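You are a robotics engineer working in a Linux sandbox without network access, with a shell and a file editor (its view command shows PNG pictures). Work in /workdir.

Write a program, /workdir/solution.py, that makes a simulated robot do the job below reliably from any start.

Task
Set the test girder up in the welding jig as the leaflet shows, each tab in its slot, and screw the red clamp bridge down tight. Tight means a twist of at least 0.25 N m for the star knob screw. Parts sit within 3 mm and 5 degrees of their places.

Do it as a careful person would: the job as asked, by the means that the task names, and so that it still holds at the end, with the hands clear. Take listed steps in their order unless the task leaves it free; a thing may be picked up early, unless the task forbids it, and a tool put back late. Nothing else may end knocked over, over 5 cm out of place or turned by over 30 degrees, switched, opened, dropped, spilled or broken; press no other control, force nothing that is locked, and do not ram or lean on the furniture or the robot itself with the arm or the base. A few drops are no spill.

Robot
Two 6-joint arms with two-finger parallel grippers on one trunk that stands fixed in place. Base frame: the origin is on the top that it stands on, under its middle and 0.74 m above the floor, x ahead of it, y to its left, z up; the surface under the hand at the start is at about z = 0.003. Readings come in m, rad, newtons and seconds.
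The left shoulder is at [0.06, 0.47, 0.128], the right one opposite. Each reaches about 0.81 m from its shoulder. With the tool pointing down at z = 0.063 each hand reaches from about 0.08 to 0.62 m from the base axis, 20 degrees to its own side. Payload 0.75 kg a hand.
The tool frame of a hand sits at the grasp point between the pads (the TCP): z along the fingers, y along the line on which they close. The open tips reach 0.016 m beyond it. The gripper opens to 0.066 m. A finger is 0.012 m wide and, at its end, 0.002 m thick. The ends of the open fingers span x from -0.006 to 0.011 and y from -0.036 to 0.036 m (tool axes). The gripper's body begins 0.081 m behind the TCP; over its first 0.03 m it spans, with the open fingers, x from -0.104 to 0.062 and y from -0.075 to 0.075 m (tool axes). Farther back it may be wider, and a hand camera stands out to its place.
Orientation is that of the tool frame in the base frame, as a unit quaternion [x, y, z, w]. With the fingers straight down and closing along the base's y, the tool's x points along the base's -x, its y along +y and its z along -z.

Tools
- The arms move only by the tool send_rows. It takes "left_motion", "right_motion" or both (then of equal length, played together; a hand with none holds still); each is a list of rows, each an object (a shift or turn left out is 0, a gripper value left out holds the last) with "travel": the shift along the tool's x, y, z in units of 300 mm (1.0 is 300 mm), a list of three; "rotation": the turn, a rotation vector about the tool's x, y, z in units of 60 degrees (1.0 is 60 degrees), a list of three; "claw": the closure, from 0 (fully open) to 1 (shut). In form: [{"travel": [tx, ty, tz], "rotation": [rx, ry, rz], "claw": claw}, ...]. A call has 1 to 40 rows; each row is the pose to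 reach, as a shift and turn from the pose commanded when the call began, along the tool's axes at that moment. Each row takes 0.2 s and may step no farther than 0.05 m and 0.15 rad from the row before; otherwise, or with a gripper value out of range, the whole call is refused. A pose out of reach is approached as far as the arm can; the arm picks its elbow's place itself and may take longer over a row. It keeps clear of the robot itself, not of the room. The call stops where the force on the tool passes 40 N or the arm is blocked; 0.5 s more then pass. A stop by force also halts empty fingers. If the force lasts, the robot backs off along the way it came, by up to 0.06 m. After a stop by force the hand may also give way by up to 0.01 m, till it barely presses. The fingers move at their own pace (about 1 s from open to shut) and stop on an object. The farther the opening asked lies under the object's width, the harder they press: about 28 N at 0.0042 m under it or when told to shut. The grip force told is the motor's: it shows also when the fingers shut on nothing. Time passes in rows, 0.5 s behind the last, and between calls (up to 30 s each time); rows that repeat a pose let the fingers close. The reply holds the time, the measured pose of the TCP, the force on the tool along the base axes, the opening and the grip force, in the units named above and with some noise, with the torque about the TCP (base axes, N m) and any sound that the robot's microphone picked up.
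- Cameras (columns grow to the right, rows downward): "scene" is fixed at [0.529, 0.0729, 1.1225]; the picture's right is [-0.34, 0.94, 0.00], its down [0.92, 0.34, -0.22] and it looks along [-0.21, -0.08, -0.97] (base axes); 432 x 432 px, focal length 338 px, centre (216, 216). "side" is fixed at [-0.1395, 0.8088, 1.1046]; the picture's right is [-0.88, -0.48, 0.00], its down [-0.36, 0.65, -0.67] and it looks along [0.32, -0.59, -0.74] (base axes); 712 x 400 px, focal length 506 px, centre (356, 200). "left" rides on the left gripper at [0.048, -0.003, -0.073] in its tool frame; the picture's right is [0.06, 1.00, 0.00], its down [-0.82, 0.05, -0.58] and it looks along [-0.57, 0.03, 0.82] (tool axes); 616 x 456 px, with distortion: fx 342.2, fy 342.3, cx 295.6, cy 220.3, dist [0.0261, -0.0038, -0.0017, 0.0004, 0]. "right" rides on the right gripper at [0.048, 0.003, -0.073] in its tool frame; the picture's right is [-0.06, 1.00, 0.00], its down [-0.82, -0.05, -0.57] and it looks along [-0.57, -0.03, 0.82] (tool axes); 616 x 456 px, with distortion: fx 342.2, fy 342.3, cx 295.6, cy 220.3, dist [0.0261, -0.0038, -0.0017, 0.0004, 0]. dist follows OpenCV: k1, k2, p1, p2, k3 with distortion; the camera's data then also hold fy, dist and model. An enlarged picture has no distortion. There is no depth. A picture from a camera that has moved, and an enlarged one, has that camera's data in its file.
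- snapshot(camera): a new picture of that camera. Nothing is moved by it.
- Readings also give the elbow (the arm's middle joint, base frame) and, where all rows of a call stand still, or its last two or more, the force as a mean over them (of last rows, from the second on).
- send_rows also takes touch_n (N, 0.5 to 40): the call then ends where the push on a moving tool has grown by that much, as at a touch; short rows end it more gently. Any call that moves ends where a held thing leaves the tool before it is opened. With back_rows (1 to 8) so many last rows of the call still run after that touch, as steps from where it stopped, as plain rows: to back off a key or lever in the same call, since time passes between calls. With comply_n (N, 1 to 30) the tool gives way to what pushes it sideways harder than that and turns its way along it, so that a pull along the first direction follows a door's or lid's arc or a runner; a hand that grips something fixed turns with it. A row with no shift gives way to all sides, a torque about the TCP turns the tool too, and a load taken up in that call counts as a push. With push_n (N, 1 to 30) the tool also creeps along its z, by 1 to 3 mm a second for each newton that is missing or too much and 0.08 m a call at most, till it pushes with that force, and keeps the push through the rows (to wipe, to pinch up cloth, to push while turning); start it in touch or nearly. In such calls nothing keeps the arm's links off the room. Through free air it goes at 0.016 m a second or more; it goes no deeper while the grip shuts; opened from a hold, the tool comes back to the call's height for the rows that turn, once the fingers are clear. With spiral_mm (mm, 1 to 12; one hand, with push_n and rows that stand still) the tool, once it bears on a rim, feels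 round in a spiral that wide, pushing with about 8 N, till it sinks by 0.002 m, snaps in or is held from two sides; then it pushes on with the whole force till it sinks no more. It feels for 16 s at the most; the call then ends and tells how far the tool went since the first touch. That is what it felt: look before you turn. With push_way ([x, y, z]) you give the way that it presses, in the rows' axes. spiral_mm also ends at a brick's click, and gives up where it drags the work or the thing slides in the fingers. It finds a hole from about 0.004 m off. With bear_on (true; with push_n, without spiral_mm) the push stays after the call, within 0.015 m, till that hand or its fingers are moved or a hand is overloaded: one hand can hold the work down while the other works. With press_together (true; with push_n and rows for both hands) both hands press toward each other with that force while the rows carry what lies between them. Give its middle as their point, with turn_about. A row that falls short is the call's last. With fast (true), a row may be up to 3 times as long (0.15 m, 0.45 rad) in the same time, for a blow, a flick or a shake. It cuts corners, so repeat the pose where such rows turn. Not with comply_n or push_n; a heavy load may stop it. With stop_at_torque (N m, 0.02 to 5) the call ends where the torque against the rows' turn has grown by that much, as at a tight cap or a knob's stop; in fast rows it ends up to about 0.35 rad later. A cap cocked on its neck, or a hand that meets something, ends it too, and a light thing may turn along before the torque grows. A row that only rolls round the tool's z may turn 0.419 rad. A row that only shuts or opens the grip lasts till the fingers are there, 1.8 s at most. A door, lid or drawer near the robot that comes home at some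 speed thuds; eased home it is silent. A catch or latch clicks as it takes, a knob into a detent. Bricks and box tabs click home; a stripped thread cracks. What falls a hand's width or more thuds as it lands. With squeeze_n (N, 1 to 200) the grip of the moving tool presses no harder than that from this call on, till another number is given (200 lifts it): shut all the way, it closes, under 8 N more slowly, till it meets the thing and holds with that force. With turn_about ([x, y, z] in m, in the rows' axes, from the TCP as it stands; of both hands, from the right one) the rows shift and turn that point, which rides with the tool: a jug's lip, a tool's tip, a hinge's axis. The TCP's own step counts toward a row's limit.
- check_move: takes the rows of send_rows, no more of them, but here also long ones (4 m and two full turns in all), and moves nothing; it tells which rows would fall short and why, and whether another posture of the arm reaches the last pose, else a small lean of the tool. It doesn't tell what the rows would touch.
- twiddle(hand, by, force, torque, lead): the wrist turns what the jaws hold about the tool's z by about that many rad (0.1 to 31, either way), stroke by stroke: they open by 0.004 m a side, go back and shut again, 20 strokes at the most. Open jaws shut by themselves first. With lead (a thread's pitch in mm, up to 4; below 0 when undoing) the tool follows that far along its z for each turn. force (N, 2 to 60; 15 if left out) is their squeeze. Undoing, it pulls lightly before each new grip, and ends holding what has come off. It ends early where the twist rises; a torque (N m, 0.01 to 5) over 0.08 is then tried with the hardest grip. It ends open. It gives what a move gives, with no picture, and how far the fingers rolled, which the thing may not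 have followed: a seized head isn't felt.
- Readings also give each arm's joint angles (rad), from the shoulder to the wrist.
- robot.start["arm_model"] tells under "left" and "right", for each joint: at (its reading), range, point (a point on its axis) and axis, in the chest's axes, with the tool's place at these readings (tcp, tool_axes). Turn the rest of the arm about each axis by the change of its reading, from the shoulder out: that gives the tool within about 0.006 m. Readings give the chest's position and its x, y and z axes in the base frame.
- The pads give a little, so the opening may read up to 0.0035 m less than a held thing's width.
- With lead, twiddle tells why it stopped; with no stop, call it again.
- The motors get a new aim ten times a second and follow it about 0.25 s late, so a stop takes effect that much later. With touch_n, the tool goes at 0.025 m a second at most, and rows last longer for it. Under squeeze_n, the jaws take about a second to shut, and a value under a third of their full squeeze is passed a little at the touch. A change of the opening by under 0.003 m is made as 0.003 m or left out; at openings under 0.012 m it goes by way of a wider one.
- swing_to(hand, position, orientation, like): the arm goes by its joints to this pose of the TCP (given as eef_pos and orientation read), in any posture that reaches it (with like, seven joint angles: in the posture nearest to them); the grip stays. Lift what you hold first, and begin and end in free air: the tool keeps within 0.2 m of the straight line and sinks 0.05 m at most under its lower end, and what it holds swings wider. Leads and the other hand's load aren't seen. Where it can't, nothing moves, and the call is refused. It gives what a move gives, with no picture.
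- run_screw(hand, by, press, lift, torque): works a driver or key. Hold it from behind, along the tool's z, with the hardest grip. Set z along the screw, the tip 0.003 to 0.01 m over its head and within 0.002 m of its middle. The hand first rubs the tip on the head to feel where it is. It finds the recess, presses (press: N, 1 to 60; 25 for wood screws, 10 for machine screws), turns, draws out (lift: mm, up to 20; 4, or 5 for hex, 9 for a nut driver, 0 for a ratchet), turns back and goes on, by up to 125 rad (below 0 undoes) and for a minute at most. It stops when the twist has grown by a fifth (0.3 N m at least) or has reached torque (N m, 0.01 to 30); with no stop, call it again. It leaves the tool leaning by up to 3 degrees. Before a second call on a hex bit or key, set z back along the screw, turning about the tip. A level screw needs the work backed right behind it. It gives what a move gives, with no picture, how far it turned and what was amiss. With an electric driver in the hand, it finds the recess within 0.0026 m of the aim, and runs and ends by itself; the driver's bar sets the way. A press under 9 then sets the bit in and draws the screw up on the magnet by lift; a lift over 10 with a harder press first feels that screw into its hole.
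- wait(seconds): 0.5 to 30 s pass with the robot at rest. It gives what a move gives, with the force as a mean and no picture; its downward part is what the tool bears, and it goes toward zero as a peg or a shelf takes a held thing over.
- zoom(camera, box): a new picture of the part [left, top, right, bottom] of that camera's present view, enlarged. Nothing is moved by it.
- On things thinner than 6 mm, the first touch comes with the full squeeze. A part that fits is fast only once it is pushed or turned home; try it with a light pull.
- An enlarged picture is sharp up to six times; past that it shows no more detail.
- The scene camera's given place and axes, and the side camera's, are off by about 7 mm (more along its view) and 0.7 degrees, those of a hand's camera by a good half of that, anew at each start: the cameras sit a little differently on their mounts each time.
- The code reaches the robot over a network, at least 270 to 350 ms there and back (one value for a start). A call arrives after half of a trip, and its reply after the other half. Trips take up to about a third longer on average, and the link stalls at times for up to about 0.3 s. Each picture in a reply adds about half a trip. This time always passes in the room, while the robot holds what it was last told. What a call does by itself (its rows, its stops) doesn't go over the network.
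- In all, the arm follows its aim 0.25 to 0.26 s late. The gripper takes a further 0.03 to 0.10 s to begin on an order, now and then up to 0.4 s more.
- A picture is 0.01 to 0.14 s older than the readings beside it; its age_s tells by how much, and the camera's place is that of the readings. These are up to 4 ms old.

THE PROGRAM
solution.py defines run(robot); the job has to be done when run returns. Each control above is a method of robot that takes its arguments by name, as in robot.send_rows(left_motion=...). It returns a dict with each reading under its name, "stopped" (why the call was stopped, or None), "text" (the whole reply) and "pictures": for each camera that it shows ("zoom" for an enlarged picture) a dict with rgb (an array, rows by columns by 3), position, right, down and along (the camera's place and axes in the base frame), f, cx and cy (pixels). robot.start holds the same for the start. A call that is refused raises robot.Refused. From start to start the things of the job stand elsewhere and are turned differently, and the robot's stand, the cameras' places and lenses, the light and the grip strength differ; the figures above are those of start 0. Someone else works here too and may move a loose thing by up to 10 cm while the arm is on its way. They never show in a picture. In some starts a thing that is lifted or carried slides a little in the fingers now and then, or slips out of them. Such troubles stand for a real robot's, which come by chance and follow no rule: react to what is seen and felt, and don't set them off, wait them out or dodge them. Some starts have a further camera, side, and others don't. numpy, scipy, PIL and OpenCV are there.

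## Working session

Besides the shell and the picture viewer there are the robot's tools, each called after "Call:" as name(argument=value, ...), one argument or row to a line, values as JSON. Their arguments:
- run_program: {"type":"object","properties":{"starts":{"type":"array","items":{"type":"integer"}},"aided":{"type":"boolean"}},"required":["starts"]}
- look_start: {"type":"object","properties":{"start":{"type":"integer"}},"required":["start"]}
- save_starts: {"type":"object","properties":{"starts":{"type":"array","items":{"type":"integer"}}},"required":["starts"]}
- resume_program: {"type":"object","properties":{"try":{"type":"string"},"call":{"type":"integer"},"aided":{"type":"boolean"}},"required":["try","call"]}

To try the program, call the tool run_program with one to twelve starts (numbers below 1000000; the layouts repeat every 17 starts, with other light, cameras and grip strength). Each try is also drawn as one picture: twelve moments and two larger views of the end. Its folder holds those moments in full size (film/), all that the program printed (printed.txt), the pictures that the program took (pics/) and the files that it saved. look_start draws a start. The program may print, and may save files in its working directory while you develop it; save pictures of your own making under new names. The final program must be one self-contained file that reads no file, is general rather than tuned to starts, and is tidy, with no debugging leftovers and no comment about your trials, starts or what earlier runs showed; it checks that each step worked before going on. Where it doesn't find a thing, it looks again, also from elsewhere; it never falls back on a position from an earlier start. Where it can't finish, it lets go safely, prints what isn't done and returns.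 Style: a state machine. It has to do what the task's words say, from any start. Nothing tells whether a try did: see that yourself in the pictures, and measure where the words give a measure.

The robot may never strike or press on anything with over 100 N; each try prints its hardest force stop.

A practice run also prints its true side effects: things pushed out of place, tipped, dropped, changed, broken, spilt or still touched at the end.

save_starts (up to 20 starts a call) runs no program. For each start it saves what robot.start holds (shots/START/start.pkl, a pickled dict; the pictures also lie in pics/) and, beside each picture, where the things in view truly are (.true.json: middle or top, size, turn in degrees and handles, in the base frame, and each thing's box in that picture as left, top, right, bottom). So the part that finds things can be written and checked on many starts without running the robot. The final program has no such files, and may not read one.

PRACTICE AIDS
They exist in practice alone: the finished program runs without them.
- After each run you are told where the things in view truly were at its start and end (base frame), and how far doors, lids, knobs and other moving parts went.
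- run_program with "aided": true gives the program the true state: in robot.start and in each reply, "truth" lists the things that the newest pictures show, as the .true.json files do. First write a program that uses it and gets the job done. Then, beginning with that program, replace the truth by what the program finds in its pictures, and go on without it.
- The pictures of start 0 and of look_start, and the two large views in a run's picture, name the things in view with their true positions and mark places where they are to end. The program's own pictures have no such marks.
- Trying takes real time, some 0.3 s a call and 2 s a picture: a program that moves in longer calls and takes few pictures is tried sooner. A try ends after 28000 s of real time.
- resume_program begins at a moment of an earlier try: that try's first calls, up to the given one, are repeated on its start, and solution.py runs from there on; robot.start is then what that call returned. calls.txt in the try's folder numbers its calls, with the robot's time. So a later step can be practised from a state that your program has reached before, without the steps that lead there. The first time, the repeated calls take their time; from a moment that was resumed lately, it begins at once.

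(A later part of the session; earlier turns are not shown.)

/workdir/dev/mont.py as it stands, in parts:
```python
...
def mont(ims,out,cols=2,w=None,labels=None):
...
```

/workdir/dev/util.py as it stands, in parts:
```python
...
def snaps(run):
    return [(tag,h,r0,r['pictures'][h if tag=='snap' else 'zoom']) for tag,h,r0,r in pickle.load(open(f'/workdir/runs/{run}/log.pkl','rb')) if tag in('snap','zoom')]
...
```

```bash
cd /workdir; cat src/b_shape.py src/d_vision.py
```

```text
from a_geom import *  # dev

# ---------------------------------------------------------------- shapes

PLAIN, YELLOW, GREEN, RED, BLACK = range(5)


class Shape:
    """Convex solids, which hide and collide, and sampled edges, which are matched to pictures.

    Sizes are given in millimetres and kept in metres.
    """

    def __init__(self, paint=PLAIN, pitch=2.5):
        self.paint, self.pitch = paint, pitch
        self.solids, self.corners, self.samples, self.flanks = [], [], [], []

    def solid(self, corners):
        corners = np.array(corners, float) * MM
        planes = np.unique(ConvexHull(corners).equations.round(7), axis=0)
        self.solids.append(planes)
        self.corners.append(corners)

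    def add(self, points, tangent, face_a, face_b, inward, paint, weight):
        paint = self.paint if paint is None else paint
        parts = np.broadcast_arrays(np.array(points) * MM, tangent, face_a, face_b, inward)
        self.samples.append(np.hstack([*parts, np.tile([paint, weight], (len(points), 1))]))

    def edge(self, a, b, face_a, face_b, inward=None, paint=None, weight=1.0):
        a, b = np.array(a, float), np.array(b, float)
        count = max(2, round(norm(b - a) / self.pitch))
        share = (np.arange(count) + 0.5) / count
        inward = -unit(np.add(face_a, face_b)) if inward is None else inward
        self.add(a + share[:, None] * (b - a), unit(b - a), face_a, face_b, inward, paint, weight)

    def prism(self, outline, axis, low, high, paint=None, weight=1.0):
        """The edges of an anticlockwise outline drawn out along an axis."""
        u, v, w = np.roll(np.eye(3), -axis - 1, axis=0)
        ring = [p[0] * u + p[1] * v for p in outline]
        faces = [unit(np.cross(b - a, w)) for a, b in zip(ring, ring[1:] + ring[:1])]
        for i, a in enumerate(ring):
            b = ring[(i + 1) % len(ring)]
            for level, cap in ((low, -w), (high, w)):
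                self.edge(a + level * w, b + level * w, faces[i], cap, None, paint, weight)
            self.edge(a + low * w, a + high * w, faces[i], faces[i - 1], None, paint, weight)

    def box(self, xs, ys, zs, paint=None, weight=1.0):
        self.solid([(x, y, z) for x in xs for y in ys for z in zs])
        if weight:
            self.prism([(xs[0], ys[0]), (xs[1], ys[0]), (xs[1], ys[1]), (xs[0], ys[1])], 2, *zs, paint, weight)

    def slot(self, x, y, z, width, length, face=Z):
        ring = np.array([(x + i * width / 2, y + j * length / 2, z) for i, j in ((-1, -1), (1, -1), (1, 1), (-1, 1))])
        for a, b in zip(ring, np.roll(ring, -1, axis=0)):
            self.edge(a, b, face, face, unit(np.cross(Z, b - a)), PLAIN)

    def round(self, radius):
        count = max(12, round(2 * math.pi * radius / self.pitch))
        t = np.arange(count) * 2 * math.pi / count
        return np.column_stack([np.cos(t), np.sin(t), 0 * t])

    def mark(self, centre, radius, paint=PLAIN, inside=True, face=Z, weight=1.0):
        """A circle on a flat face, with the paint inside or outside it."""
        out = self.round(radius)
        self.add(centre + out * radius, np.cross(Z, out), face, face, -out if inside else out, paint, weight)

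    def lathe(self, profile, at=(0, 0), paint=None, weight=1.0):
        """A convex turned piece from (radius, z) pairs that run upward."""
        base = np.array([at[0], at[1], 0.0])
        t = np.arange(12) * math.pi / 6
        self.solid([base + (r * math.cos(a), r * math.sin(a), z) for r, z in profile for a in t])
        if not weight:
            return
        slopes = [(0, -1)] + [unit((b[1] - a[1], a[0] - b[0])) for a, b in zip(profile, profile[1:])] + [(0, 1)]
        for (radius, z), below, above in zip(profile, slopes, slopes[1:]):
            out = self.round(radius)
            a, b = out * below[0] + Z * below[1], out * above[0] + Z * above[1]
            self.add(base + out * radius + Z * z, np.cross(Z, out), a, b, -units(a + b), paint, weight)
        for (r0, z0), (r1, z1) in zip(profile, profile[1:]):
            if r0 == r1:
                self.flanks.append((base * MM, r0 * MM, z0 * MM, z1 * MM, self.paint if paint is None else paint, weight))

    def done(self):
        self.samples = np.vstack(self.samples) if self.samples else np.zeros((0, 17))
        self.planes = np.vstack(self.solids)
        self.starts = np.cumsum([0] + [len(s) for s in self.solids[:-1]])
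        self.hull = np.vstack(self.corners)
        self.middle = (self.hull.min(0) + self.hull.max(0)) / 2
        self.radius = np.linalg.norm(self.hull - self.middle, axis=1).max()
        return self

    def outline(self, eye):
        """Edge samples facing an eye given in the shape's frame: point, tangent, inward, paint, weight."""
        s = self.samples
        ray = units(eye - s[:, :3])
        a, b = (ray * s[:, 6:9]).sum(1), (ray * s[:, 9:12]).sum(1)
        marking = (s[:, 6:9] * s[:, 9:12]).sum(1) > 0.999
        crease = (a > 0) & (b > 0) & ~marking
        keep = np.where(marking, a > 0.2, np.where(crease, np.minimum(a, b) > 0.15, np.maximum(a, b) > 0))
        rows = [np.column_stack([s[:, :6], s[:, 12:15], np.where(crease, PLAIN, s[:, 15]),
                                 s[:, 16] * np.where(crease, 0.6, 1.0)])[keep]]
        for base, radius, low, high, paint, weight in self.flanks:
            toward = (eye - base) * (1, 1, 0)
            if norm(toward) < radius * 1.2:
                continue
            count = max(2, round((high - low) / MM / self.pitch))
            levels = low + (np.arange(count) + 0.5) / count * (high - low)
            for side in (-1, 1):
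                out = rot(Z * side * math.acos(radius / norm(toward))) @ unit(toward)
                rows.append(np.column_stack([base + out * radius + levels[:, None] * Z,
                                             np.tile(np.r_[Z, -out, paint, weight], (count, 1))]))
        return np.vstack(rows)

    def hides(self, eye, points, grown=-0.25 * MM):
        """Which of the points lie behind a solid, seen from the eye (both in the shape's frame)."""
        start = self.planes[:, :3] @ eye + self.planes[:, 3] - grown
        slope = (points - eye) @ self.planes[:, :3].T
        t = -start / np.where(np.abs(slope) < 1e-12, 1e-12, slope)
        enter = np.maximum.reduceat(np.where(slope < 0, t, -np.inf), self.starts, axis=1)
        leave = np.minimum.reduceat(np.where(slope >= 0, t, np.inf), self.starts, axis=1)
        return (np.maximum(enter, 0) < np.minimum(leave, 1)).any(1)

    def distance(self, points):
        """About how far each point is from the nearest solid; below zero inside."""
        return np.maximum.reduceat(points @ self.planes[:, :3].T + self.planes[:, 3], self.starts, axis=1).min(1)


class Body:
    """A shape at a pose in the base frame."""

    def __init__(self, shape, at, name=""):
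        self.shape, self.pose, self.name = shape, at, name

    @property
    def place(self):
        return self.pose[:3, 3]

    @property
    def middle(self):
        return apply(self.pose, self.shape.middle)

    def hides(self, eye, points, grown=-0.25 * MM):
        rays = units(points - eye)
        away = self.middle - eye
        near = np.linalg.norm(np.cross(rays, away), axis=1) < self.shape.radius + abs(grown)
        out = np.zeros(len(points), bool)
        if near.any():
            back = inv(self.pose)
            out[near] = self.shape.hides(apply(back, eye), apply(back, points[near]), grown)
        return out

    def distance(self, points):
        return self.shape.distance(apply(inv(self.pose), points))
from b_shape import *  # dev

# ---------------------------------------------------------------- pictures


def tint(paint, rgb):
    """How strongly colours show a paint; only differences and thresholds have a meaning."""
    r, g, b = np.moveaxis(np.asarray(rgb, np.float32), -1, 0)
    top = np.maximum(np.maximum(r, g), b) + 20
    if paint == YELLOW:
        return (np.minimum(r, g) - b) / top
    if paint == GREEN:
        return (g - np.maximum(r, b)) / top * 1.5
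    if paint == RED:
        return (r - np.maximum(g, b)) / top
    return -0.4 * np.log(top)


class View:
    """One picture with its camera; `pose` is the best guess of where that camera was."""

    def __init__(self, picture):
        self.rgb = picture["rgb"].astype(np.float32)
        self.height, self.width = self.rgb.shape[:2]
        self.focal = np.array([picture["f"], picture.get("fy", picture["f"])])
        self.centre = np.array([picture["cx"], picture["cy"]])
        self.dist = np.array(picture.get("dist", np.zeros(5)), float)
        self.given = pose(picture["position"], axes_from(picture["down"], picture["along"]))
        self.pose = self.given
        self.smooth = cv2.GaussianBlur(self.rgb, (0, 0), 0.6)
        self.blind = []

    @property
    def eye(self):
        return self.pose[:3, 3]

    def project(self, points):
        p = apply(inv(self.pose), points)
        depth = p[..., 2]
        x, y = np.moveaxis(np.clip(p[..., :2] / np.maximum(depth, 1e-4)[..., None], -2, 2), -1, 0)
        k1, k2, p1, p2, k3 = self.dist
        r2 = x * x + y * y
        gain = 1 + r2 * (k1 + r2 * (k2 + r2 * k3))
        bent = np.stack([x * gain + 2 * p1 * x * y + p2 * (r2 + 2 * x * x),
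                         y * gain + p1 * (r2 + 2 * y * y) + 2 * p2 * x * y], -1)
        return np.where(depth[..., None] > 0.01, bent * self.focal + self.centre, -1e4)

    def rays(self, pixels):
        flat = (np.reshape(pixels, (-1, 1, 2)) - self.centre) / self.focal
        flat = cv2.undistortPoints(flat.astype(float), np.eye(3), self.dist)[:, 0]
        return units(np.column_stack([flat, np.ones(len(flat))])) @ self.pose[:3, :3].T

    def on_level(self, pixels, z):
        rays = self.rays(pixels)
        return self.eye + rays * ((z - self.eye[2]) / np.minimum(rays[:, 2], -1e-3))[:, None]

    def inside(self, pixels, border=3):
        return ((pixels > border) & (pixels < (self.width - 1 - border, self.height - 1 - border))).all(-1)

    def colours(self, pixels):
        grid = np.atleast_2d(pixels[..., 0]).astype(np.float32), np.atleast_2d(pixels[..., 1]).astype(np.float32)
        out = cv2.remap(self.smooth, *grid, cv2.INTER_LINEAR, borderMode=cv2.BORDER_REPLICATE)
        return out.reshape(pixels.shape[:-1] + (3,))

    def sees(self, points, others=()):
        """Which points are in the picture and not hidden."""
        seen = self.inside(self.project(points))
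        for bodies, grown in ((self.blind, 2 * MM), (others, -0.25 * MM)):
            for body in bodies:
                seen[seen] = ~body.hides(self.eye, points[seen], grown)
        return seen


class Edges:
    """The visible edge samples of some bodies, and the picture's steps of colour near each of them."""

    PEAKS = 4

    def __init__(self, view, bodies, others):
        rows = []
        for index, body in enumerate(bodies):
            s = body.shape.outline(apply(inv(body.pose), view.eye))
            turn = body.pose[:3, :3].T
            rows.append(np.column_stack([apply(body.pose, s[:, :3]), s[:, 3:6] @ turn, s[:, 6:9] @ turn, s[:, 9:],
                                         np.full(len(s), index), np.full(len(s), body.shape.pitch * MM)]))
        rows = np.vstack(rows)
        rows = rows[view.sees(rows[:, :3], list(bodies) + list(others))]
        self.view, self.points, self.paint, self.owner = view, rows[:, :3], rows[:, 9], rows[:, 11]
        self.pixels = view.project(self.points)
        along = (view.project(self.points + rows[:, 3:6] * 1e-5) - self.pixels) / 1e-5
        self.along = units(along)
        normal = self.along[:, ::-1] * (1, -1)
        inward = ((view.project(self.points + rows[:, 6:9] * 1e-5) - self.pixels) * normal).sum(1)
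        self.normal = normal * np.where(inward < 0, -1, 1)[:, None]
        self.weight = rows[:, 10] * np.clip(np.linalg.norm(along, axis=1) * rows[:, 12], 0.3, 6) / 6
        self.pull = np.column_stack([((view.project(self.points + axis * 1e-5) - self.pixels) * self.normal).sum(1)
                                     for axis in np.eye(3)]) / 1e-5

    def slopes(self, pivot):
        """How far each sample moves across its edge, in pixels, for a nudge about the pivot."""
        return np.hstack([self.pull, np.cross(self.points - pivot, self.pull)])

    def search(self, reach):
        """Find the strongest steps within `reach` pixels: their offsets and how well each suits its edge."""
        steps = np.arange(-reach - 3, reach + 3.01, 0.5 if reach < 8 else 1.0)
        stride = steps[1] - steps[0]
        line = self.pixels[:, None] + steps[:, None] * self.normal[:, None]
        a, b, c = (self.view.colours(line + k * self.along[:, None]) for k in (-1.5, 0, 1.5))
        profile = (a + b + c) / 3
        k = round(1 / stride)
        across = self.size(np.roll(profile, -k, 1) - np.roll(profile, k, 1)) / 2
        lengthwise = self.size(c - a) / 3
        before, after = np.roll(across, 1, 1), np.roll(across, -1, 1)
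        level = 1.5 + 0.03 * profile.mean(2)
        clean = np.maximum(across - 1.5 * lengthwise, 0) ** 2
        quality = clean / (clean + level ** 2) * (0.7 + 0.3 * clean / (clean + 16 * level ** 2))
        quality *= (across >= before) & (across > after) & (np.abs(steps) <= reach) & self.view.inside(line, 1)
        for paint in set(self.paint) - {PLAIN}:
            rows = self.paint == paint
            shade = tint(paint, profile[rows])
            rise = np.roll(shade, -2 * k, 1) - np.roll(shade, 2 * k, 1)
            quality[rows] *= np.clip(0.1 + rise / 0.15, 0.1, 1)
        best = np.argsort(-quality, axis=1)[:, :self.PEAKS + reach // 5]
        fine = 0.5 * (before - after) / np.minimum(before - 2 * across + after, -1e-6)
        self.offset = np.take_along_axis(steps + np.clip(fine, -0.5, 0.5) * stride, best, 1)
        self.quality = np.take_along_axis(quality, best, 1)

    @staticmethod
    def size(change):
        grey = change.mean(-1, keepdims=True)
        return np.sqrt(grey[..., 0] ** 2 + 3 * ((change - grey) ** 2).mean(-1))

    def match(self, moved, blur):
        """For samples moved across their edges: how well each is borne out, and the offset it is drawn to."""
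        fit = self.quality * np.exp(-0.5 * ((self.offset - moved[:, None]) / blur) ** 2)
        best = fit.argmax(1)[:, None]
        return np.take_along_axis(fit, best, 1)[:, 0], np.take_along_axis(self.offset, best, 1)[:, 0]

    def table(self, reach, blur):
        grid = np.arange(-reach, reach + 1)
        fit = self.quality[:, :, None] * np.exp(-0.5 * ((self.offset[:, :, None] - grid) / blur) ** 2)
        return np.pad(fit.max(1) * self.weight[:, None], ((0, 0), (1, 1))).astype(np.float32)


class Fit:
    """The nudge about `pivot` that lays some bodies on a picture, its covariance and its support (0 to 1)."""

    def __init__(self, pivot, cov):
        self.pivot, self.cov, self.step = pivot, cov, np.zeros(6)
        self.support = self.amount = 0.0
        self.shares = []

    def moved(self, at):
        return nudged(at, self.step, self.pivot)

    def unmoved(self, at):
        return inv(self.moved(np.eye(4))) @ at


def spread(shift, turn, axes=np.eye(3)):
    """A covariance of nudges from standard deviations in mm and degrees along the given axes."""
    both = np.kron(np.eye(2), axes)
    return both @ np.diag(np.r_[np.ones(3) * shift * MM, np.ones(3) * turn * DEG] ** 2) @ both.T


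def repivot(cov, old, new):
    carry = np.eye(6)
    carry[:3, 3:] = np.cross(np.eye(3), new - old).T
    return carry @ cov @ carry.T


def align(view, bodies, others, pivot, cov):
    """Nudge the bodies, as one and within the covariance, until their edges lie on those of the view."""
    fit = Fit(pivot, cov)
    root = np.linalg.cholesky(cov + np.eye(6) * 1e-14)
    guess = np.zeros(6)
    for stage in range(3):
        moved = [Body(b.shape, fit.moved(b.pose)) for b in bodies]
        edges = Edges(view, moved, others)
        if len(edges.points) < 8:
            return Fit(pivot, cov)
        slopes = edges.slopes(pivot + fit.step[:3]) @ root
        if stage == 0:
            reach = int(np.clip(2.7 * np.percentile(np.linalg.norm(slopes, axis=1), 80), 4, 40))
            edges.search(reach)
            starts = coarse_starts(edges, slopes, reach)
        else:
            edges.search(6 - 2 * stage + 1)
            starts = [guess]
        blurs = [(2.5, 2, 1.5, 1.2, 1), (1.5, 1.2, 1, 1), (1, 0.8, 0.8, 0.8)][stage]
        tries = [refine(edges, slopes, guess, start, blurs) for start in starts]
        _, guess, grip, borne = max(tries, key=lambda t: t[0])
        fit.step = root @ guess
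    fit.cov = root @ np.linalg.inv(grip) @ root.T
    fit.amount = float(edges.weight @ borne)
    fit.support = fit.amount / edges.weight.sum()
    for index in range(len(bodies)):
        weight = edges.weight * (edges.owner == index)
        fit.shares.append((weight @ borne / max(weight.sum(), 1e-6), weight.sum()))
    return fit


def coarse_starts(edges, slopes, reach):
    """The most promising nudges, in units of their standard deviations, out of many random ones."""
    rng = np.random.default_rng(0)
    rows = rng.permutation(len(slopes))[:350]
    slopes = slopes[rows].astype(np.float32)
    pool = np.vstack([np.zeros(6), rng.normal(size=(300 if reach < 7 else 2500, 6))])
    scale = len(edges.weight) / len(rows)
    for blur, width, keep in ((max(1.5, reach / 7), 0.3, 25), (max(1.3, reach / 14), 0.12, 12), (1.3, 0, 6)):
        table = edges.table(reach, blur)[rows]
        cells = np.clip(np.rint(pool.astype(np.float32) @ slopes.T).astype(int) + reach + 1, 0, 2 * reach + 2)
        score = scale * table[np.arange(len(rows)), cells].sum(1) - 0.5 * (pool ** 2).sum(1)
        kept = []
        for i in np.argsort(-score)[:200]:
            if len(kept) < keep and all(np.abs(cells[i] - cells[j]).mean() > 0.7 * blur for j in kept):
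                kept.append(i)
        pool = pool[kept]
        if width:
            pool = np.vstack([pool, np.repeat(pool, 40, 0) + rng.normal(size=(40 * len(pool), 6)) * width])
    return list(pool)


def refine(edges, slopes, base, guess, blurs):
    for blur in blurs:
        borne, target = edges.match(slopes @ (guess - base), blur)
        weight = edges.weight * borne / 0.7 ** 2
        grip = np.eye(6) + slopes.T @ (slopes * weight[:, None])
        guess = np.linalg.solve(grip, slopes.T @ (weight * (target + slopes @ base)))
    borne, _ = edges.match(slopes @ (guess - base), 1.2)
    return edges.weight @ borne - 0.5 * guess @ guess, guess, grip, borne


def blobs(mask, least):
    """The outer contours of a mask's patches that cover at least so many pixels."""
    found, _ = cv2.findContours(mask.astype(np.uint8), cv2.RETR_EXTERNAL, cv2.CHAIN_APPROX_NONE)
    return [c[:, 0].astype(float) for c in found if cv2.contourArea(c) >= least]
```

```bash
cd /workdir; cat dev/util.py dev/pm.py dev/mini.py; cat dev/t10.py; cat dev/t7.py
```

```text
import sys,pickle,glob,json; sys.path[:0]=['/workdir/src','/workdir/dev']
from d_vision import *
from mont import mont
np.set_printoptions(precision=2,suppress=True,linewidth=170)
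def draw(view,bodies,others=(),scale=2,colour=(0,255,0),im=None,box=None):
    if im is None: im=cv2.resize(np.clip(view.rgb[:,:,::-1],0,255).astype(np.uint8),None,fx=scale,fy=scale,interpolation=cv2.INTER_CUBIC)
    e=Edges(view,bodies,others)
    if len(e.points):
        e.search(3); b,_=e.match(np.zeros(len(e.points)),1.2)
        for p,q in zip(e.pixels,b):
            c=tuple(int(round(x*16)) for x in (p+0.5)*scale-0.5)
            cv2.circle(im,c,14,colour if q>0.35 else (255,0,255),-1,cv2.LINE_AA,4)
    return im
def rectify(view,T,xs,ys,res=8):
    gx,gy=np.meshgrid(np.arange(xs[0],xs[1],1/res),np.arange(ys[0],ys[1],1/res))
    px=view.project(apply(T,np.stack([gx,gy,0*gx],-1)*MM)).astype(np.float32)
    return cv2.remap(view.rgb,px[...,0],px[...,1],cv2.INTER_CUBIC)
def snaps(run):
    return [(tag,h,r0,r['pictures'][h if tag=='snap' else 'zoom']) for tag,h,r0,r in pickle.load(open(f'/workdir/runs/{run}/log.pkl','rb')) if tag in('snap','zoom')]
from scipy.spatial import cKDTree
def bundle(build,P,free,views,rounds=4,cov=None,reach=(5,4,3,3,3,3,3,3),quiet=False,others=()):
    """build(P)->list of bodies; refines P[free] and the views' poses."""
    cov=spread(5,2) if cov is None else cov
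    for it in range(rounds):
        B=build(P); Bs=[build({**P,k:P[k]+0.01}) for k in free]
        H=np.eye(len(free))/4.0; g=np.zeros(len(free)); keep=[]
        for v in views:
            e=Edges(v,B,others)
            if len(e.points)<10: continue
            e.search(reach[it]); borne,target=e.match(np.zeros(len(e.points)),reach[it]/2.5)
            A=np.zeros((len(e.points),len(free)))
            for j,B2 in enumerate(Bs):
                pts=np.vstack([apply(b.pose,b.shape.outline(apply(inv(b.pose),v.eye))[:,:3]) for b in B2])
                d,i=cKDTree(pts).query(e.points); A[:,j]=np.where(d<1e-4,((pts[i]-e.points)*e.pull).sum(1)/0.01,0)
            piv=e.points.mean(0); S=e.slopes(piv); w=e.weight*borne/0.5
            Hc=np.linalg.inv(repivot(cov,v.eye,piv) )+S.T@(S*w[:,None]); Hci=np.linalg.inv(Hc); Hx=S.T@(A*w[:,None]); gc=S.T@(w*target)
            H+=A.T@(A*w[:,None])-Hx.T@Hci@Hx; g+=A.T@(w*target)-Hx.T@Hci@gc
            keep.append((v,piv,Hci,Hx,gc,(e.weight@borne)/e.weight.sum()))
        dp=np.linalg.solve(H,g) if free else g
        for k,d in zip(free,dp): P[k]+=d
        for v,piv,Hci,Hx,gc,_ in keep:
            v.pose=inv(nudged(np.eye(4),Hci@(gc-Hx@dp),piv))@v.pose
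    sd=np.sqrt(np.diag(np.linalg.inv(H))) if free else []
    if not quiet: print(' '.join('%s=%.2f(%.2f)'%(k,P[k],s) for k,s in zip(free,sd))); print('support',np.array([k[-1] for k in keep]))
    return P
def grid(im,xs,ys,res,step=10):
    im=np.clip(im[:,:,::-1],0,255).astype(np.uint8).copy()
    for x in range(int(np.ceil(xs[0]/step))*step,int(xs[1]),step):
        u=int((x-xs[0])*res); cv2.line(im,(u,0),(u,8),(0,0,255),1)
        if x%(2*step)==0: cv2.putText(im,str(x),(u-10,20),0,0.35,(0,0,255),1)
        for y in range(int(np.ceil(ys[0]/step))*step,int(ys[1]),step): cv2.circle(im,(u,int((y-ys[0])*res)),1,(0,0,255),-1)
    for y in range(int(np.ceil(ys[0]/step))*step,int(ys[1]),step):
        if y%(2*step)==0: cv2.putText(im,str(y),(0,int((y-ys[0])*res)+4),0,0.35,(0,0,255),1)
    return im
def filepic(f):
    p=json.load(open(f[:-4]+'.json')); p['rgb']=cv2.imread(f)[:,:,::-1]; return p
def fingers0(view,T,w):
    out=[]
    for sg in(1,-1):
        s=Shape(); s.solid([(x,sg*(w*500+y),16) for x in(-7,7) for y in(-1,3)]+[(x,sg*(w*500+y),-30) for x in(-14,14) for y in(0,32)]+[(x,sg*(w*500+y),-75) for x in(-22,22) for y in(0,40)])
        out.append(Body(s.done(),view.pose@inv(view.given)@T))
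    return out
def grav(c,q):
    T,p,a=c.frames(q); out=np.zeros(6)
    for m,pt,n in((0.8,(p[1]+p[2])/2,2),(0.7,(p[2]+p[3])/2,3),(0.9,p[4]+T[:3,2]*0.09,6)):
        out[:n]+=(np.cross(pt-p[:n],-Z*9.8*m)*a[:n]).sum(1)
    return out
_d=pickle.load(open('/workdir/shots/3/start.pkl','rb'))
C3={h:Chain(_d['arm_model'][h],np.array(_d['chest position'])) for h in HANDS}
def view3(h,r,p):
    """start 3 picture with the offline calibration"""
    x=pickle.load(open('/workdir/dev/kin3.pkl','rb')); v=View(p); c=C3[h]; T=read_pose(r,h); q=c.inverse(T); M=inv(T)@v.given
    o=x[4+26*(h=='right'):][:26]
    T=nudged(c.forward(q+o[:6]*DEG+o[12:18]*grav(c,q)*DEG),np.r_[o[18:21]*MM,o[21:23]*DEG,0],c.shoulder)
    v.tool=T; v.mount=nudged(M,np.r_[o[6:9]*MM,o[9:12]*DEG]); v.pose=T@v.mount; v.w=r[h+'_gripper_width']
    v.blind=[]
    for b in fingers0(v,np.eye(4),v.w): v.blind.append(Body(b.shape,T))
    return v
from util import *
def m_jig():
    s=Shape()
    s.box((-85,85),(-160,160),(-30,0),weight=0); s.slot(0,0,0,170,320)
    for x in (-50,0,50):
        for y in (-125,-75,-25,25,75,125):
            p=YELLOW if (x==0 and abs(y)==125) or (x and abs(y)==75) else GREEN if (x,y)==(50,-125) else None
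            if p: s.mark((x,y,.2),13.05,p); s.mark((x,y,.2),8.1,p,False)
            else: s.mark((x,y,0),7.85,weight=0.5)
        if x: s.mark((x,0,.2),9.05,YELLOW); s.mark((x,0,.2),5,YELLOW,False)
    return s.done()
JIG=m_jig()
def m_rack(P):
    s=Shape(PLAIN,4)
    s.box((P['rx0'],P['rx1']),(-P['ry'],P['ry']),(0,5))
    for sg in(-1,1):
        s.box((P['lx0'],P['lx1']),sorted((sg*P['ly0'],sg*P['ly1'])),(5,20))
        s.box(sorted((159+sg*P['wx0'],159+sg*P['wx1'])),(-P['wy'],P['wy']),(5,P['wz']))
        for y in(-113,-68,-23,22,67,112):
            e=0.5 if y<-50 else 0
            s.box((226-P['hx'],226+P['hx']),sorted((y+.5+sg*(P['hy0']+e),y+.5+sg*(P['hy1']+e))),(5,P['hz']))
        for x in(P['bx0'],P['bx1']): s.mark((x,sg*P['by'],5.5),P['br'])
    return s.done()
def m_bf(P):
    s=Shape(); s.box((-P['fw'],P['fw']),(-P['fl'],P['fl']),(0,6))
    for sg in(-1,1):
        s.slot(0,sg*P['swy'],6,P['sww'],P['swl']); s.slot(0,sg*P['sey'],6,P['sel'],P['sew'])
        for x in(-1,1): s.slot(x*P['ssx'],sg*P['ssy'],6,P['ssl'],P['ssw'])
    return s.done()
def m_tf(P):
    s=Shape(); s.box((-P['fw'],P['fw']),(-P['fl'],P['fl']),(0,6))
    for sg in(-1,1): s.slot(0,sg*P['swy'],6,P['stw'],P['stl'])
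    return s.done()
def m_web(P):
    s=Shape(); s.box((-P['wt'],P['wt']),(-P['wl'],P['wl']),(0,P['wh']))
    for sg in(-1,1): s.box((-2,2),(sg*45-10,sg*45+10),(P['wh'],P['wh']+5),weight=0)
    return s.done()
def m_st(P):
    s=Shape(); s.box((-P['sw'],P['sw']),(-P['st'],P['st']),(0,P['sh'])); return s.done()
def m_en(P):
    s=Shape(); s.box((-P['ew'],P['ew']),(-P['et'],P['et']),(0,P['eh'])); return s.done()
def m_block(P):
    s=Shape(PLAIN,4)
    s.box((P['kx0'],P['kx1']),(P['ky0'],P['ky1']),(0,P['kz0'])); s.box((P['kx1'],P['kx2']),(P['ky0'],P['ky1']),(0,P['kz1']))
    for y in(0,-75,-150):
        for x in(P['kh0'],P['kh1']): s.mark((x,y,P['kz0']),P['kr'])
        if y: s.mark((0,y,P['kz1']),P['kr2'])
    for y in(P['kb0'],P['kb1']): s.mark((P['kbx'],y,P['kz0']+.5),6.3)
    return s.done()
def m_disc(P):
    s=Shape(YELLOW,2); r=P['dr']; h=P['dh']
    s.lathe([(r-P['dc2'],0),(r,P['dc2']),(r,h-P['dcz']),(r-P['dcr'],h)]); s.mark((0,0,h),P['ddot'],YELLOW,False)
    s.lathe([(P['ds']-1.5,h-34),(P['ds'],h-32.5),(P['ds'],0)],paint=PLAIN)
    return s.done()
def m_stud(P):
    s=Shape(YELLOW,2)
    s.lathe([(P['ds']-1.5,-18),(P['ds'],-16.5),(P['ds'],0)]); s.lathe([(P['uc'],0),(P['uc'],P['uch'])]); s.lathe([(P['un'],P['uch']),(P['un'],P['uh0'])])
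    s.lathe([(P['ur'],P['uh0']),(P['ur'],P['uh']-P['ucz']),(P['ur']-P['ucz'],P['uh'])]); s.mark((0,0,P['uh']),P['udot'],GREEN)
    return s.done()
def m_bridge(P):
    s=Shape(RED); w=P['gw']
    s.box((-P['gl'],P['gl']),(-w,w),(P['gz'],P['gh']))
    for sg in(-1,1):
        s.box(sorted((sg*P['gi'],sg*P['gl'])),(-w,w),(0,P['gz']))
        s.box(sorted((sg*P['gu0'],sg*P['gu1'])),(-P['guw'],P['guw']),(P['guz'],P['gz']))
        s.mark((sg*50,0,P['gh']),P['ghr'],RED,False)
    return s.done()
def m_screw(P):
    s=Shape(BLACK,2)
    s.lathe([(P['cs']-1,-P['cl']),(P['cs'],1-P['cl']),(P['cs'],0)],paint=PLAIN); s.lathe([(P['ch'],0),(P['ch'],P['chz'])])
    s.lathe([(P['ck'],P['chz']),(P['ck'],P['ckz']-1.5),(P['ck']-1.5,P['ckz'])])
    return s.done()
P0=dict(rx0=-45,rx1=255,ry=135,lx0=-38,lx1=128,ly0=62,ly1=74,wx0=3,wx1=10,wy=90,wz=15,hx=15,hy0=3,hy1=9,hz=17,bx0=-32,bx1=125,by=122,br=6.5,
 fw=28,fl=103,swy=45,sww=5.8,swl=20.8,sey=96,sel=30.8,sew=6.8,ssx=15.5,ssy=28,ssl=12.8,ssw=5.8,stw=5.8,stl=20.8,wt=2.5,wl=92.5,wh=60,sw=12,st=2.5,sh=59.5,ew=28,et=3,eh=60,
 kx0=-187,kx1=-37,kx2=33,ky0=-187,ky1=37,kz0=24,kz1=44,kh0=-152,kh1=-77,kr=8,kr2=5,kb0=25,kb1=-175,kbx=-114,
 dr=21.5,dh=16,dc2=0.8,dcz=3,dcr=3,ddot=6,ds=7.5,uc=13,uch=5,un=8,uh0=28,ur=12,uh=46,ucz=1.5,udot=8,
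 gw=12,gl=74,gz=72,gh=85,gi=64,gu0=29,gu1=39,guw=8,guz=67,ghr=5.5,cs=4.5,cl=100,ch=10,chz=10,ck=20,ckz=24)
"""Small motion helper for measuring runs."""
import sys,pickle,time
sys.path.insert(0,'/workdir/src')
from a_geom import *
DOWN=np.diag([-1.,1,-1])
def ori(yaw=0,pitch=0,roll=0):
    return rot(Z*yaw*DEG)@DOWN@rot(Y*pitch*DEG)@rot(X*roll*DEG)
class Mini:
    def __init__(s,robot):
        s.r=robot; st=robot.start; s.LOG=[]
        s.C={h:Chain(st['arm_model'][h],np.array(st['chest position'])) for h in HANDS}
        s.cmd={h:read_pose(st,h) for h in HANDS}; s.last=st
    def send(s,h,poses,tag='move',claw=None,**kw):
        T0=s.cmd[h]; rows=[]
        for T in poses:
            D=inv(T0)@T
            rows.append(dict(travel=list(D[:3,3]/0.3),rotation=list(rotvec(D[:3,:3])/(np.pi/3))))
            if claw is not None: rows[-1]['claw']=claw
        r=s.r.send_rows(**{h+'_motion':rows},**kw)
        s.cmd[h]=poses[-1]; s.last=r
        if r['stopped'] or 'out of reach' in r['text']:
            s.cmd[h]=read_pose(r,h); print('!',len(s.LOG),r['stopped'],[l for l in r['text'].split('\n') if 'reach' in l])
        s.LOG.append((tag,h,s.cmd[h],r))
        return r
    def line(s,h,T,step=0.03,**kw):
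        g=gap(s.cmd[h],T); n=int(max(norm(g[:3])/step,norm(g[3:])/0.12))+1
        return s.send(h,[blend(s.cmd[h],T,min(i/n,1)) for i in range(1,n+2)],**kw)
    def joint(s,h,T,tag='move',**kw):
        c=s.C[h]; qa=c.inverse(s.cmd[h]); q=c.inverse(T); m=2
        while True:
            P=[c.forward(qa+(q-qa)*i/m) for i in range(m+1)]
            G=np.array([gap(a,b) for a,b in zip(P,P[1:])])
            if np.linalg.norm(G[:,:3],axis=1).max()<0.045 and np.linalg.norm(G[:,3:],axis=1).max()<0.14: break
            m+=1
        P=P[1:]+[P[-1]]
        while P:
            r=s.send(h,P[:40],tag,**kw); P=P[40:]
        return r
    def claw(s,h,w,**kw): return s.send(h,[s.cmd[h]],'claw',claw=float(np.clip(1-w/0.066,0,1)),**kw)
    def snap(s,h):
        r=s.r.snapshot(camera=h); s.LOG.append(('snap',h,s.last,r)); return r
    def zoom(s,h,box):
        r=s.r.zoom(camera=h,box=[int(b) for b in box]); s.LOG.append(('zoom',h,s.last,r)); return r
    def look(s,h,point,dist,R):
        return pose(np.array(point)-R@unit([-0.3,0,0.95])*dist-R@[0.048,0,-0.073],R)
    def save(s): pickle.dump(s.LOG,open('log.pkl','wb'))
def true2read(m,h,T):
    x=pickle.load(open('/workdir/dev/kin3.pkl','rb')); o=x[4+26*(h=='right'):][:26]; c=m.C[h]
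    T=inv(nudged(np.eye(4),np.r_[o[18:21]*MM,o[21:23]*DEG,0],c.shoulder))@T
    return c.forward(c.inverse(T)-o[:6]*DEG)
def reach(m,h,T,n=2,**kw):
    G=true2read(m,h,T); m.line(h,G,**kw)
    for i in range(n):
        g=gap(read_pose(m.last,h),G)
        if norm(g[:3])<1.5e-3: break
        m.line(h,nudged(m.cmd[h],g),**kw)
    return gap(read_pose(m.last,h),G)
from pm import *
P=dict(P0,jx=276.6,jy=49,jz=30,x2=90,x3=159,x4=226,z3=10.3,z4=9.8,z5=10.3)
S=snaps('006_start3'); V=[view3(*S[i][1:]) for i in list(range(38,46))+[14,18,23,25,26,27,33,36]]
L=pickle.load(open('runs/004_start3/log.pkl','rb'))
for a,b in list(zip(L[::2],L[1::2]))[:12]: V.append(view3(a[1],a[3],b[3]['pictures']['left']))
S7=snaps('007_start3'); V+=[view3(*S7[i][1:]) for i in (0,2)]
def build(P):
    o=np.array([0.226,0.385,0]); at=lambda x,y,z:pose(o+np.array([x,y,z])*MM)
    st,en=m_st(P),m_en(P)
    return [Body(JIG,pose(np.array([P['jx'],P['jy'],P['jz']])*MM)),Body(m_rack(P),at(0,0,0)),Body(m_bf(P),at(0,0,20)),Body(m_tf(P),at(P['x2'],0,20)),Body(m_web(P),at(P['x3'],0,P['z3']))]+\
      [Body(st,at(P['x4'],y+.5,P['z4'])) for y in(-23,22,67,112)]+[Body(en,at(P['x4'],y+.5,P['z5'])) for y in(-113,-68)]
B=build(P)
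for v in V:
    f=align(v,B[:1]+B[2:],B[1:2],v.tool[:3,3],spread(2.5,0.3)); v.pose=f.unmoved(v.pose)
free='jx jy jz rx0 rx1 ry lx0 ly0 ly1 wx1 wy wz hx hy1 hz bx0 bx1 by br fw fl swy sww swl sey sel sew ssx ssy ssl ssw stw stl wt wl wh sw st sh ew et eh x2 x3 x4'.split()
bundle(build,P,free,V,5,cov=spread(1,0.2),reach=(8,6,4,3,3))
pickle.dump(P,open('dev/P1.pkl','wb')); B=build(P)
mont([draw(V[i],B,scale=1) for i in (0,4,5,7)],'dev/a.png',2)
from util import *
from scipy.optimize import least_squares
cal=pickle.load(open('dev/cal6b.pkl','rb'))
d=pickle.load(open('shots/3/start.pkl','rb'))
C={h:Chain(d['arm_model'][h],np.array(d['chest position'])) for h in HANDS}
def grav(c,q):
    T,p,a=c.frames(q); out=np.zeros(6)
    for m,pt,n in((0.8,(p[1]+p[2])/2,2),(0.7,(p[2]+p[3])/2,3),(0.9,p[4]+T[:3,2]*0.09,6)):
        out[:n]+=(np.cross(pt-p[:n],-Z*9.8*m)*a[:n]).sum(1)
    return out
D=[]
for i,h,r,given,est in cal:
    c=C[h]; T=read_pose(r,h); q=c.inverse(T); D.append((h,q,inv(T)@given,est,grav(c,q)))
for h in HANDS: print(h,np.mean([x[2] for x in D if x[0]==h],0).round(4).tolist())
def model(x,h,q,M,g):
    o=x[4+26*(h=='right'):][:26]; c=C[h]
    T=c.forward(q+o[:6]*DEG+o[12:18]*g*DEG)
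    T=nudged(T,np.r_[o[18:21]*MM,o[21:23]*DEG,0],c.shoulder)
    return T@nudged(M,np.r_[o[6:9]*MM,o[9:12]*DEG])
for name,sd in (('off+mount',[3]*6+[4]*3+[.5]*3+[1e-4]*6+[1e-4]*8),('+sag',[3]*6+[4]*3+[.5]*3+[1e-4,.5,.5,1,1,1e-4]+[1e-4]*8),('+base',[3]*6+[4]*3+[.5]*3+[1e-4,.5,.5,1,1,1e-4]+[3,3,3,.5,.5]+[1e-4]*3),('+mount loose',[3]*6+[8]*3+[3]*3+[1e-4,.5,.5,1,1,1e-4]+[3,3,3,.5,.5]+[1e-4]*3)):
    sd=np.r_[10,10,10,0.01,sd,sd]
    def res(u,raw=False):
        x=u*sd; Jw=yawed(np.array([0.28,0.05,0.02])+x[:3]*MM,x[3]*DEG)@inv(pose([0.28,0.05,0.02])); R=[]
        for h,q,M,est,g in D:
            e=gap(model(x,h,q,M,g)@inv(M),Jw@est@inv(M)); R.append(np.r_[e[:3]/MM,e[3:]/DEG])
        R=np.array(R)
        return R if raw else np.r_[(R/[.5,.5,.5,.15,.15,.15]).ravel(),u]
    s=least_squares(res,np.zeros(56)); R=res(s.x,True); x=s.x*sd
    print(name,'rms L',R[:24].std(0),'R',R[24:].std(0),'jig',x[:4]); print('  L',x[4:27]); print('  R',x[30:53])
    if name=='+base': pickle.dump(x,open('dev/kin3.pkl','wb')); R3=R
print(R3[:24])
```

View /workdir/start0/pics/000_scene.png

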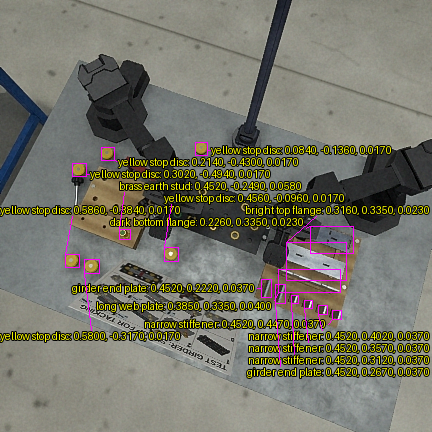

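View /workdir/start0/pics/000_side.png

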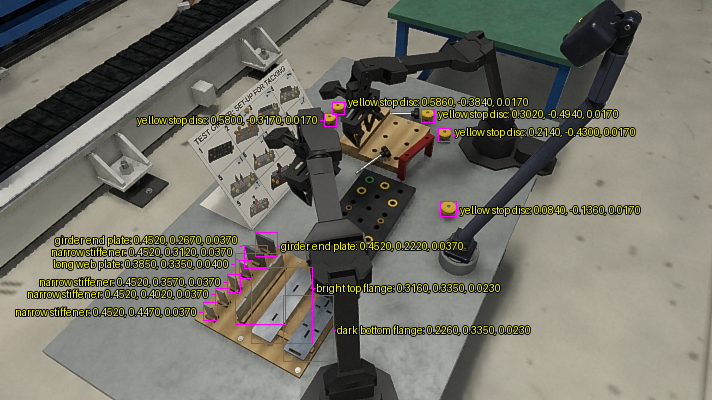

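```bash
cd /workdir; cat dev/mont.py; ls runs/006_start3/pics | wc -l; cat > dev/t11.py <<'E'
from pm import *
S=snaps('006_start3')
print(len(S))
mont([cv2.putText(S[i][3]['rgb'][:,:,::-1].copy(),str(i),(10,30),0,1,(0,0,255),2) for i in range(60,69)],'dev/a.png',3)
E
python3 dev/t11.py; cat shots/3/pics/*scene.true.json | head -c 1500
```

```text
import cv2,sys,glob,numpy as np,os
def mont(ims,out,cols=2,w=None,labels=None):
    if w: ims=[cv2.resize(i,(w,int(i.shape[0]*w/i.shape[1])),interpolation=cv2.INTER_AREA if w<i.shape[1] else cv2.INTER_CUBIC) for i in ims]
    H=max(i.shape[0] for i in ims); W=max(i.shape[1] for i in ims)
    rows=(len(ims)+cols-1)//cols
    o=np.zeros((H*rows,W*cols,3),np.uint8)
    for k,i in enumerate(ims):
        y,x=k//cols*H,k%cols*W
        o[y:y+i.shape[0],x:x+i.shape[1]]=i
        if labels: cv2.putText(o,labels[k],(x+3,y+H-6),0,0.5,(0,255,255),1)
    cv2.imwrite(out,o)
if __name__=='__main__':
    out,cols,w=sys.argv[1],int(sys.argv[2]),int(sys.argv[3])
    fs=sys.argv[4:]
    mont([cv2.imread(f) for f in fs],out,cols,w or None,[os.path.basename(f)[:-4] for f in fs])
146
69
{"time_s": 0.0, "things": [{"name": "dark bottom flange", "centre": [0.226, 0.385, 0.023], "size": [0.206, 0.056, 0.006], "yaw": -90.0, "tilt": 0, "foot_top_z": [0.02, 0.026], "box": [72, 195, 135, 226]}, {"name": "bright top flange", "centre": [0.316, 0.385, 0.023], "size": [0.206, 0.056, 0.006], "yaw": -90.0, "tilt": 0, "foot_top_z": [0.02, 0.026], "box": [83, 172, 144, 202]}, {"name": "long web plate", "centre": [0.385, 0.385, 0.04], "size": [0.185, 0.005, 0.071], "yaw": -90.0, "tilt": 0, "foot_top_z": [0.005, 0.076], "box": [92, 156, 146, 179]}, {"name": "narrow stiffener", "centre": [0.452, 0.497, 0.037], "size": [0.005, 0.024, 0.065], "yaw": -90.0, "tilt": 0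, "foot_top_z": [0.005, 0.069]}, {"name": "narrow stiffener", "centre": [0.452, 0.452, 0.037], "size": [0.005, 0.024, 0.065], "yaw": -90.0, "tilt": 0, "foot_top_z": [0.005, 0.069], "box": [105, 139, 112, 154]}, {"name": "narrow stiffener", "centre": [0.452, 0.407, 0.037], "size": [0.005, 0.024, 0.065], "yaw": -90.0, "tilt": 0, "foot_top_z": [0.005, 0.069]}, {"name": "narrow stiffener", "centre": [0.452, 0.362, 0.037], "size": [0.005, 0.024, 0.065], "yaw": -90.0, "tilt": 0, "foot_top_z": [0.005, 0.069], "box": [129, 146, 136, 160]}, {"name": "girder end plate", "centre": [0.452, 0.317, 0.037], "size": [0.006, 0.056, 0.066], "yaw": -90.0, "tilt": 0, "foot_top_z": [0.005, 0.07], "box": [139, 145, 149, 167]}, {"name": "girder end plate", "centre": [0.452, 0.272, 0.037], "size": [0.006, 0.056, 0.066], "yaw": -90.0, "tilt"
```

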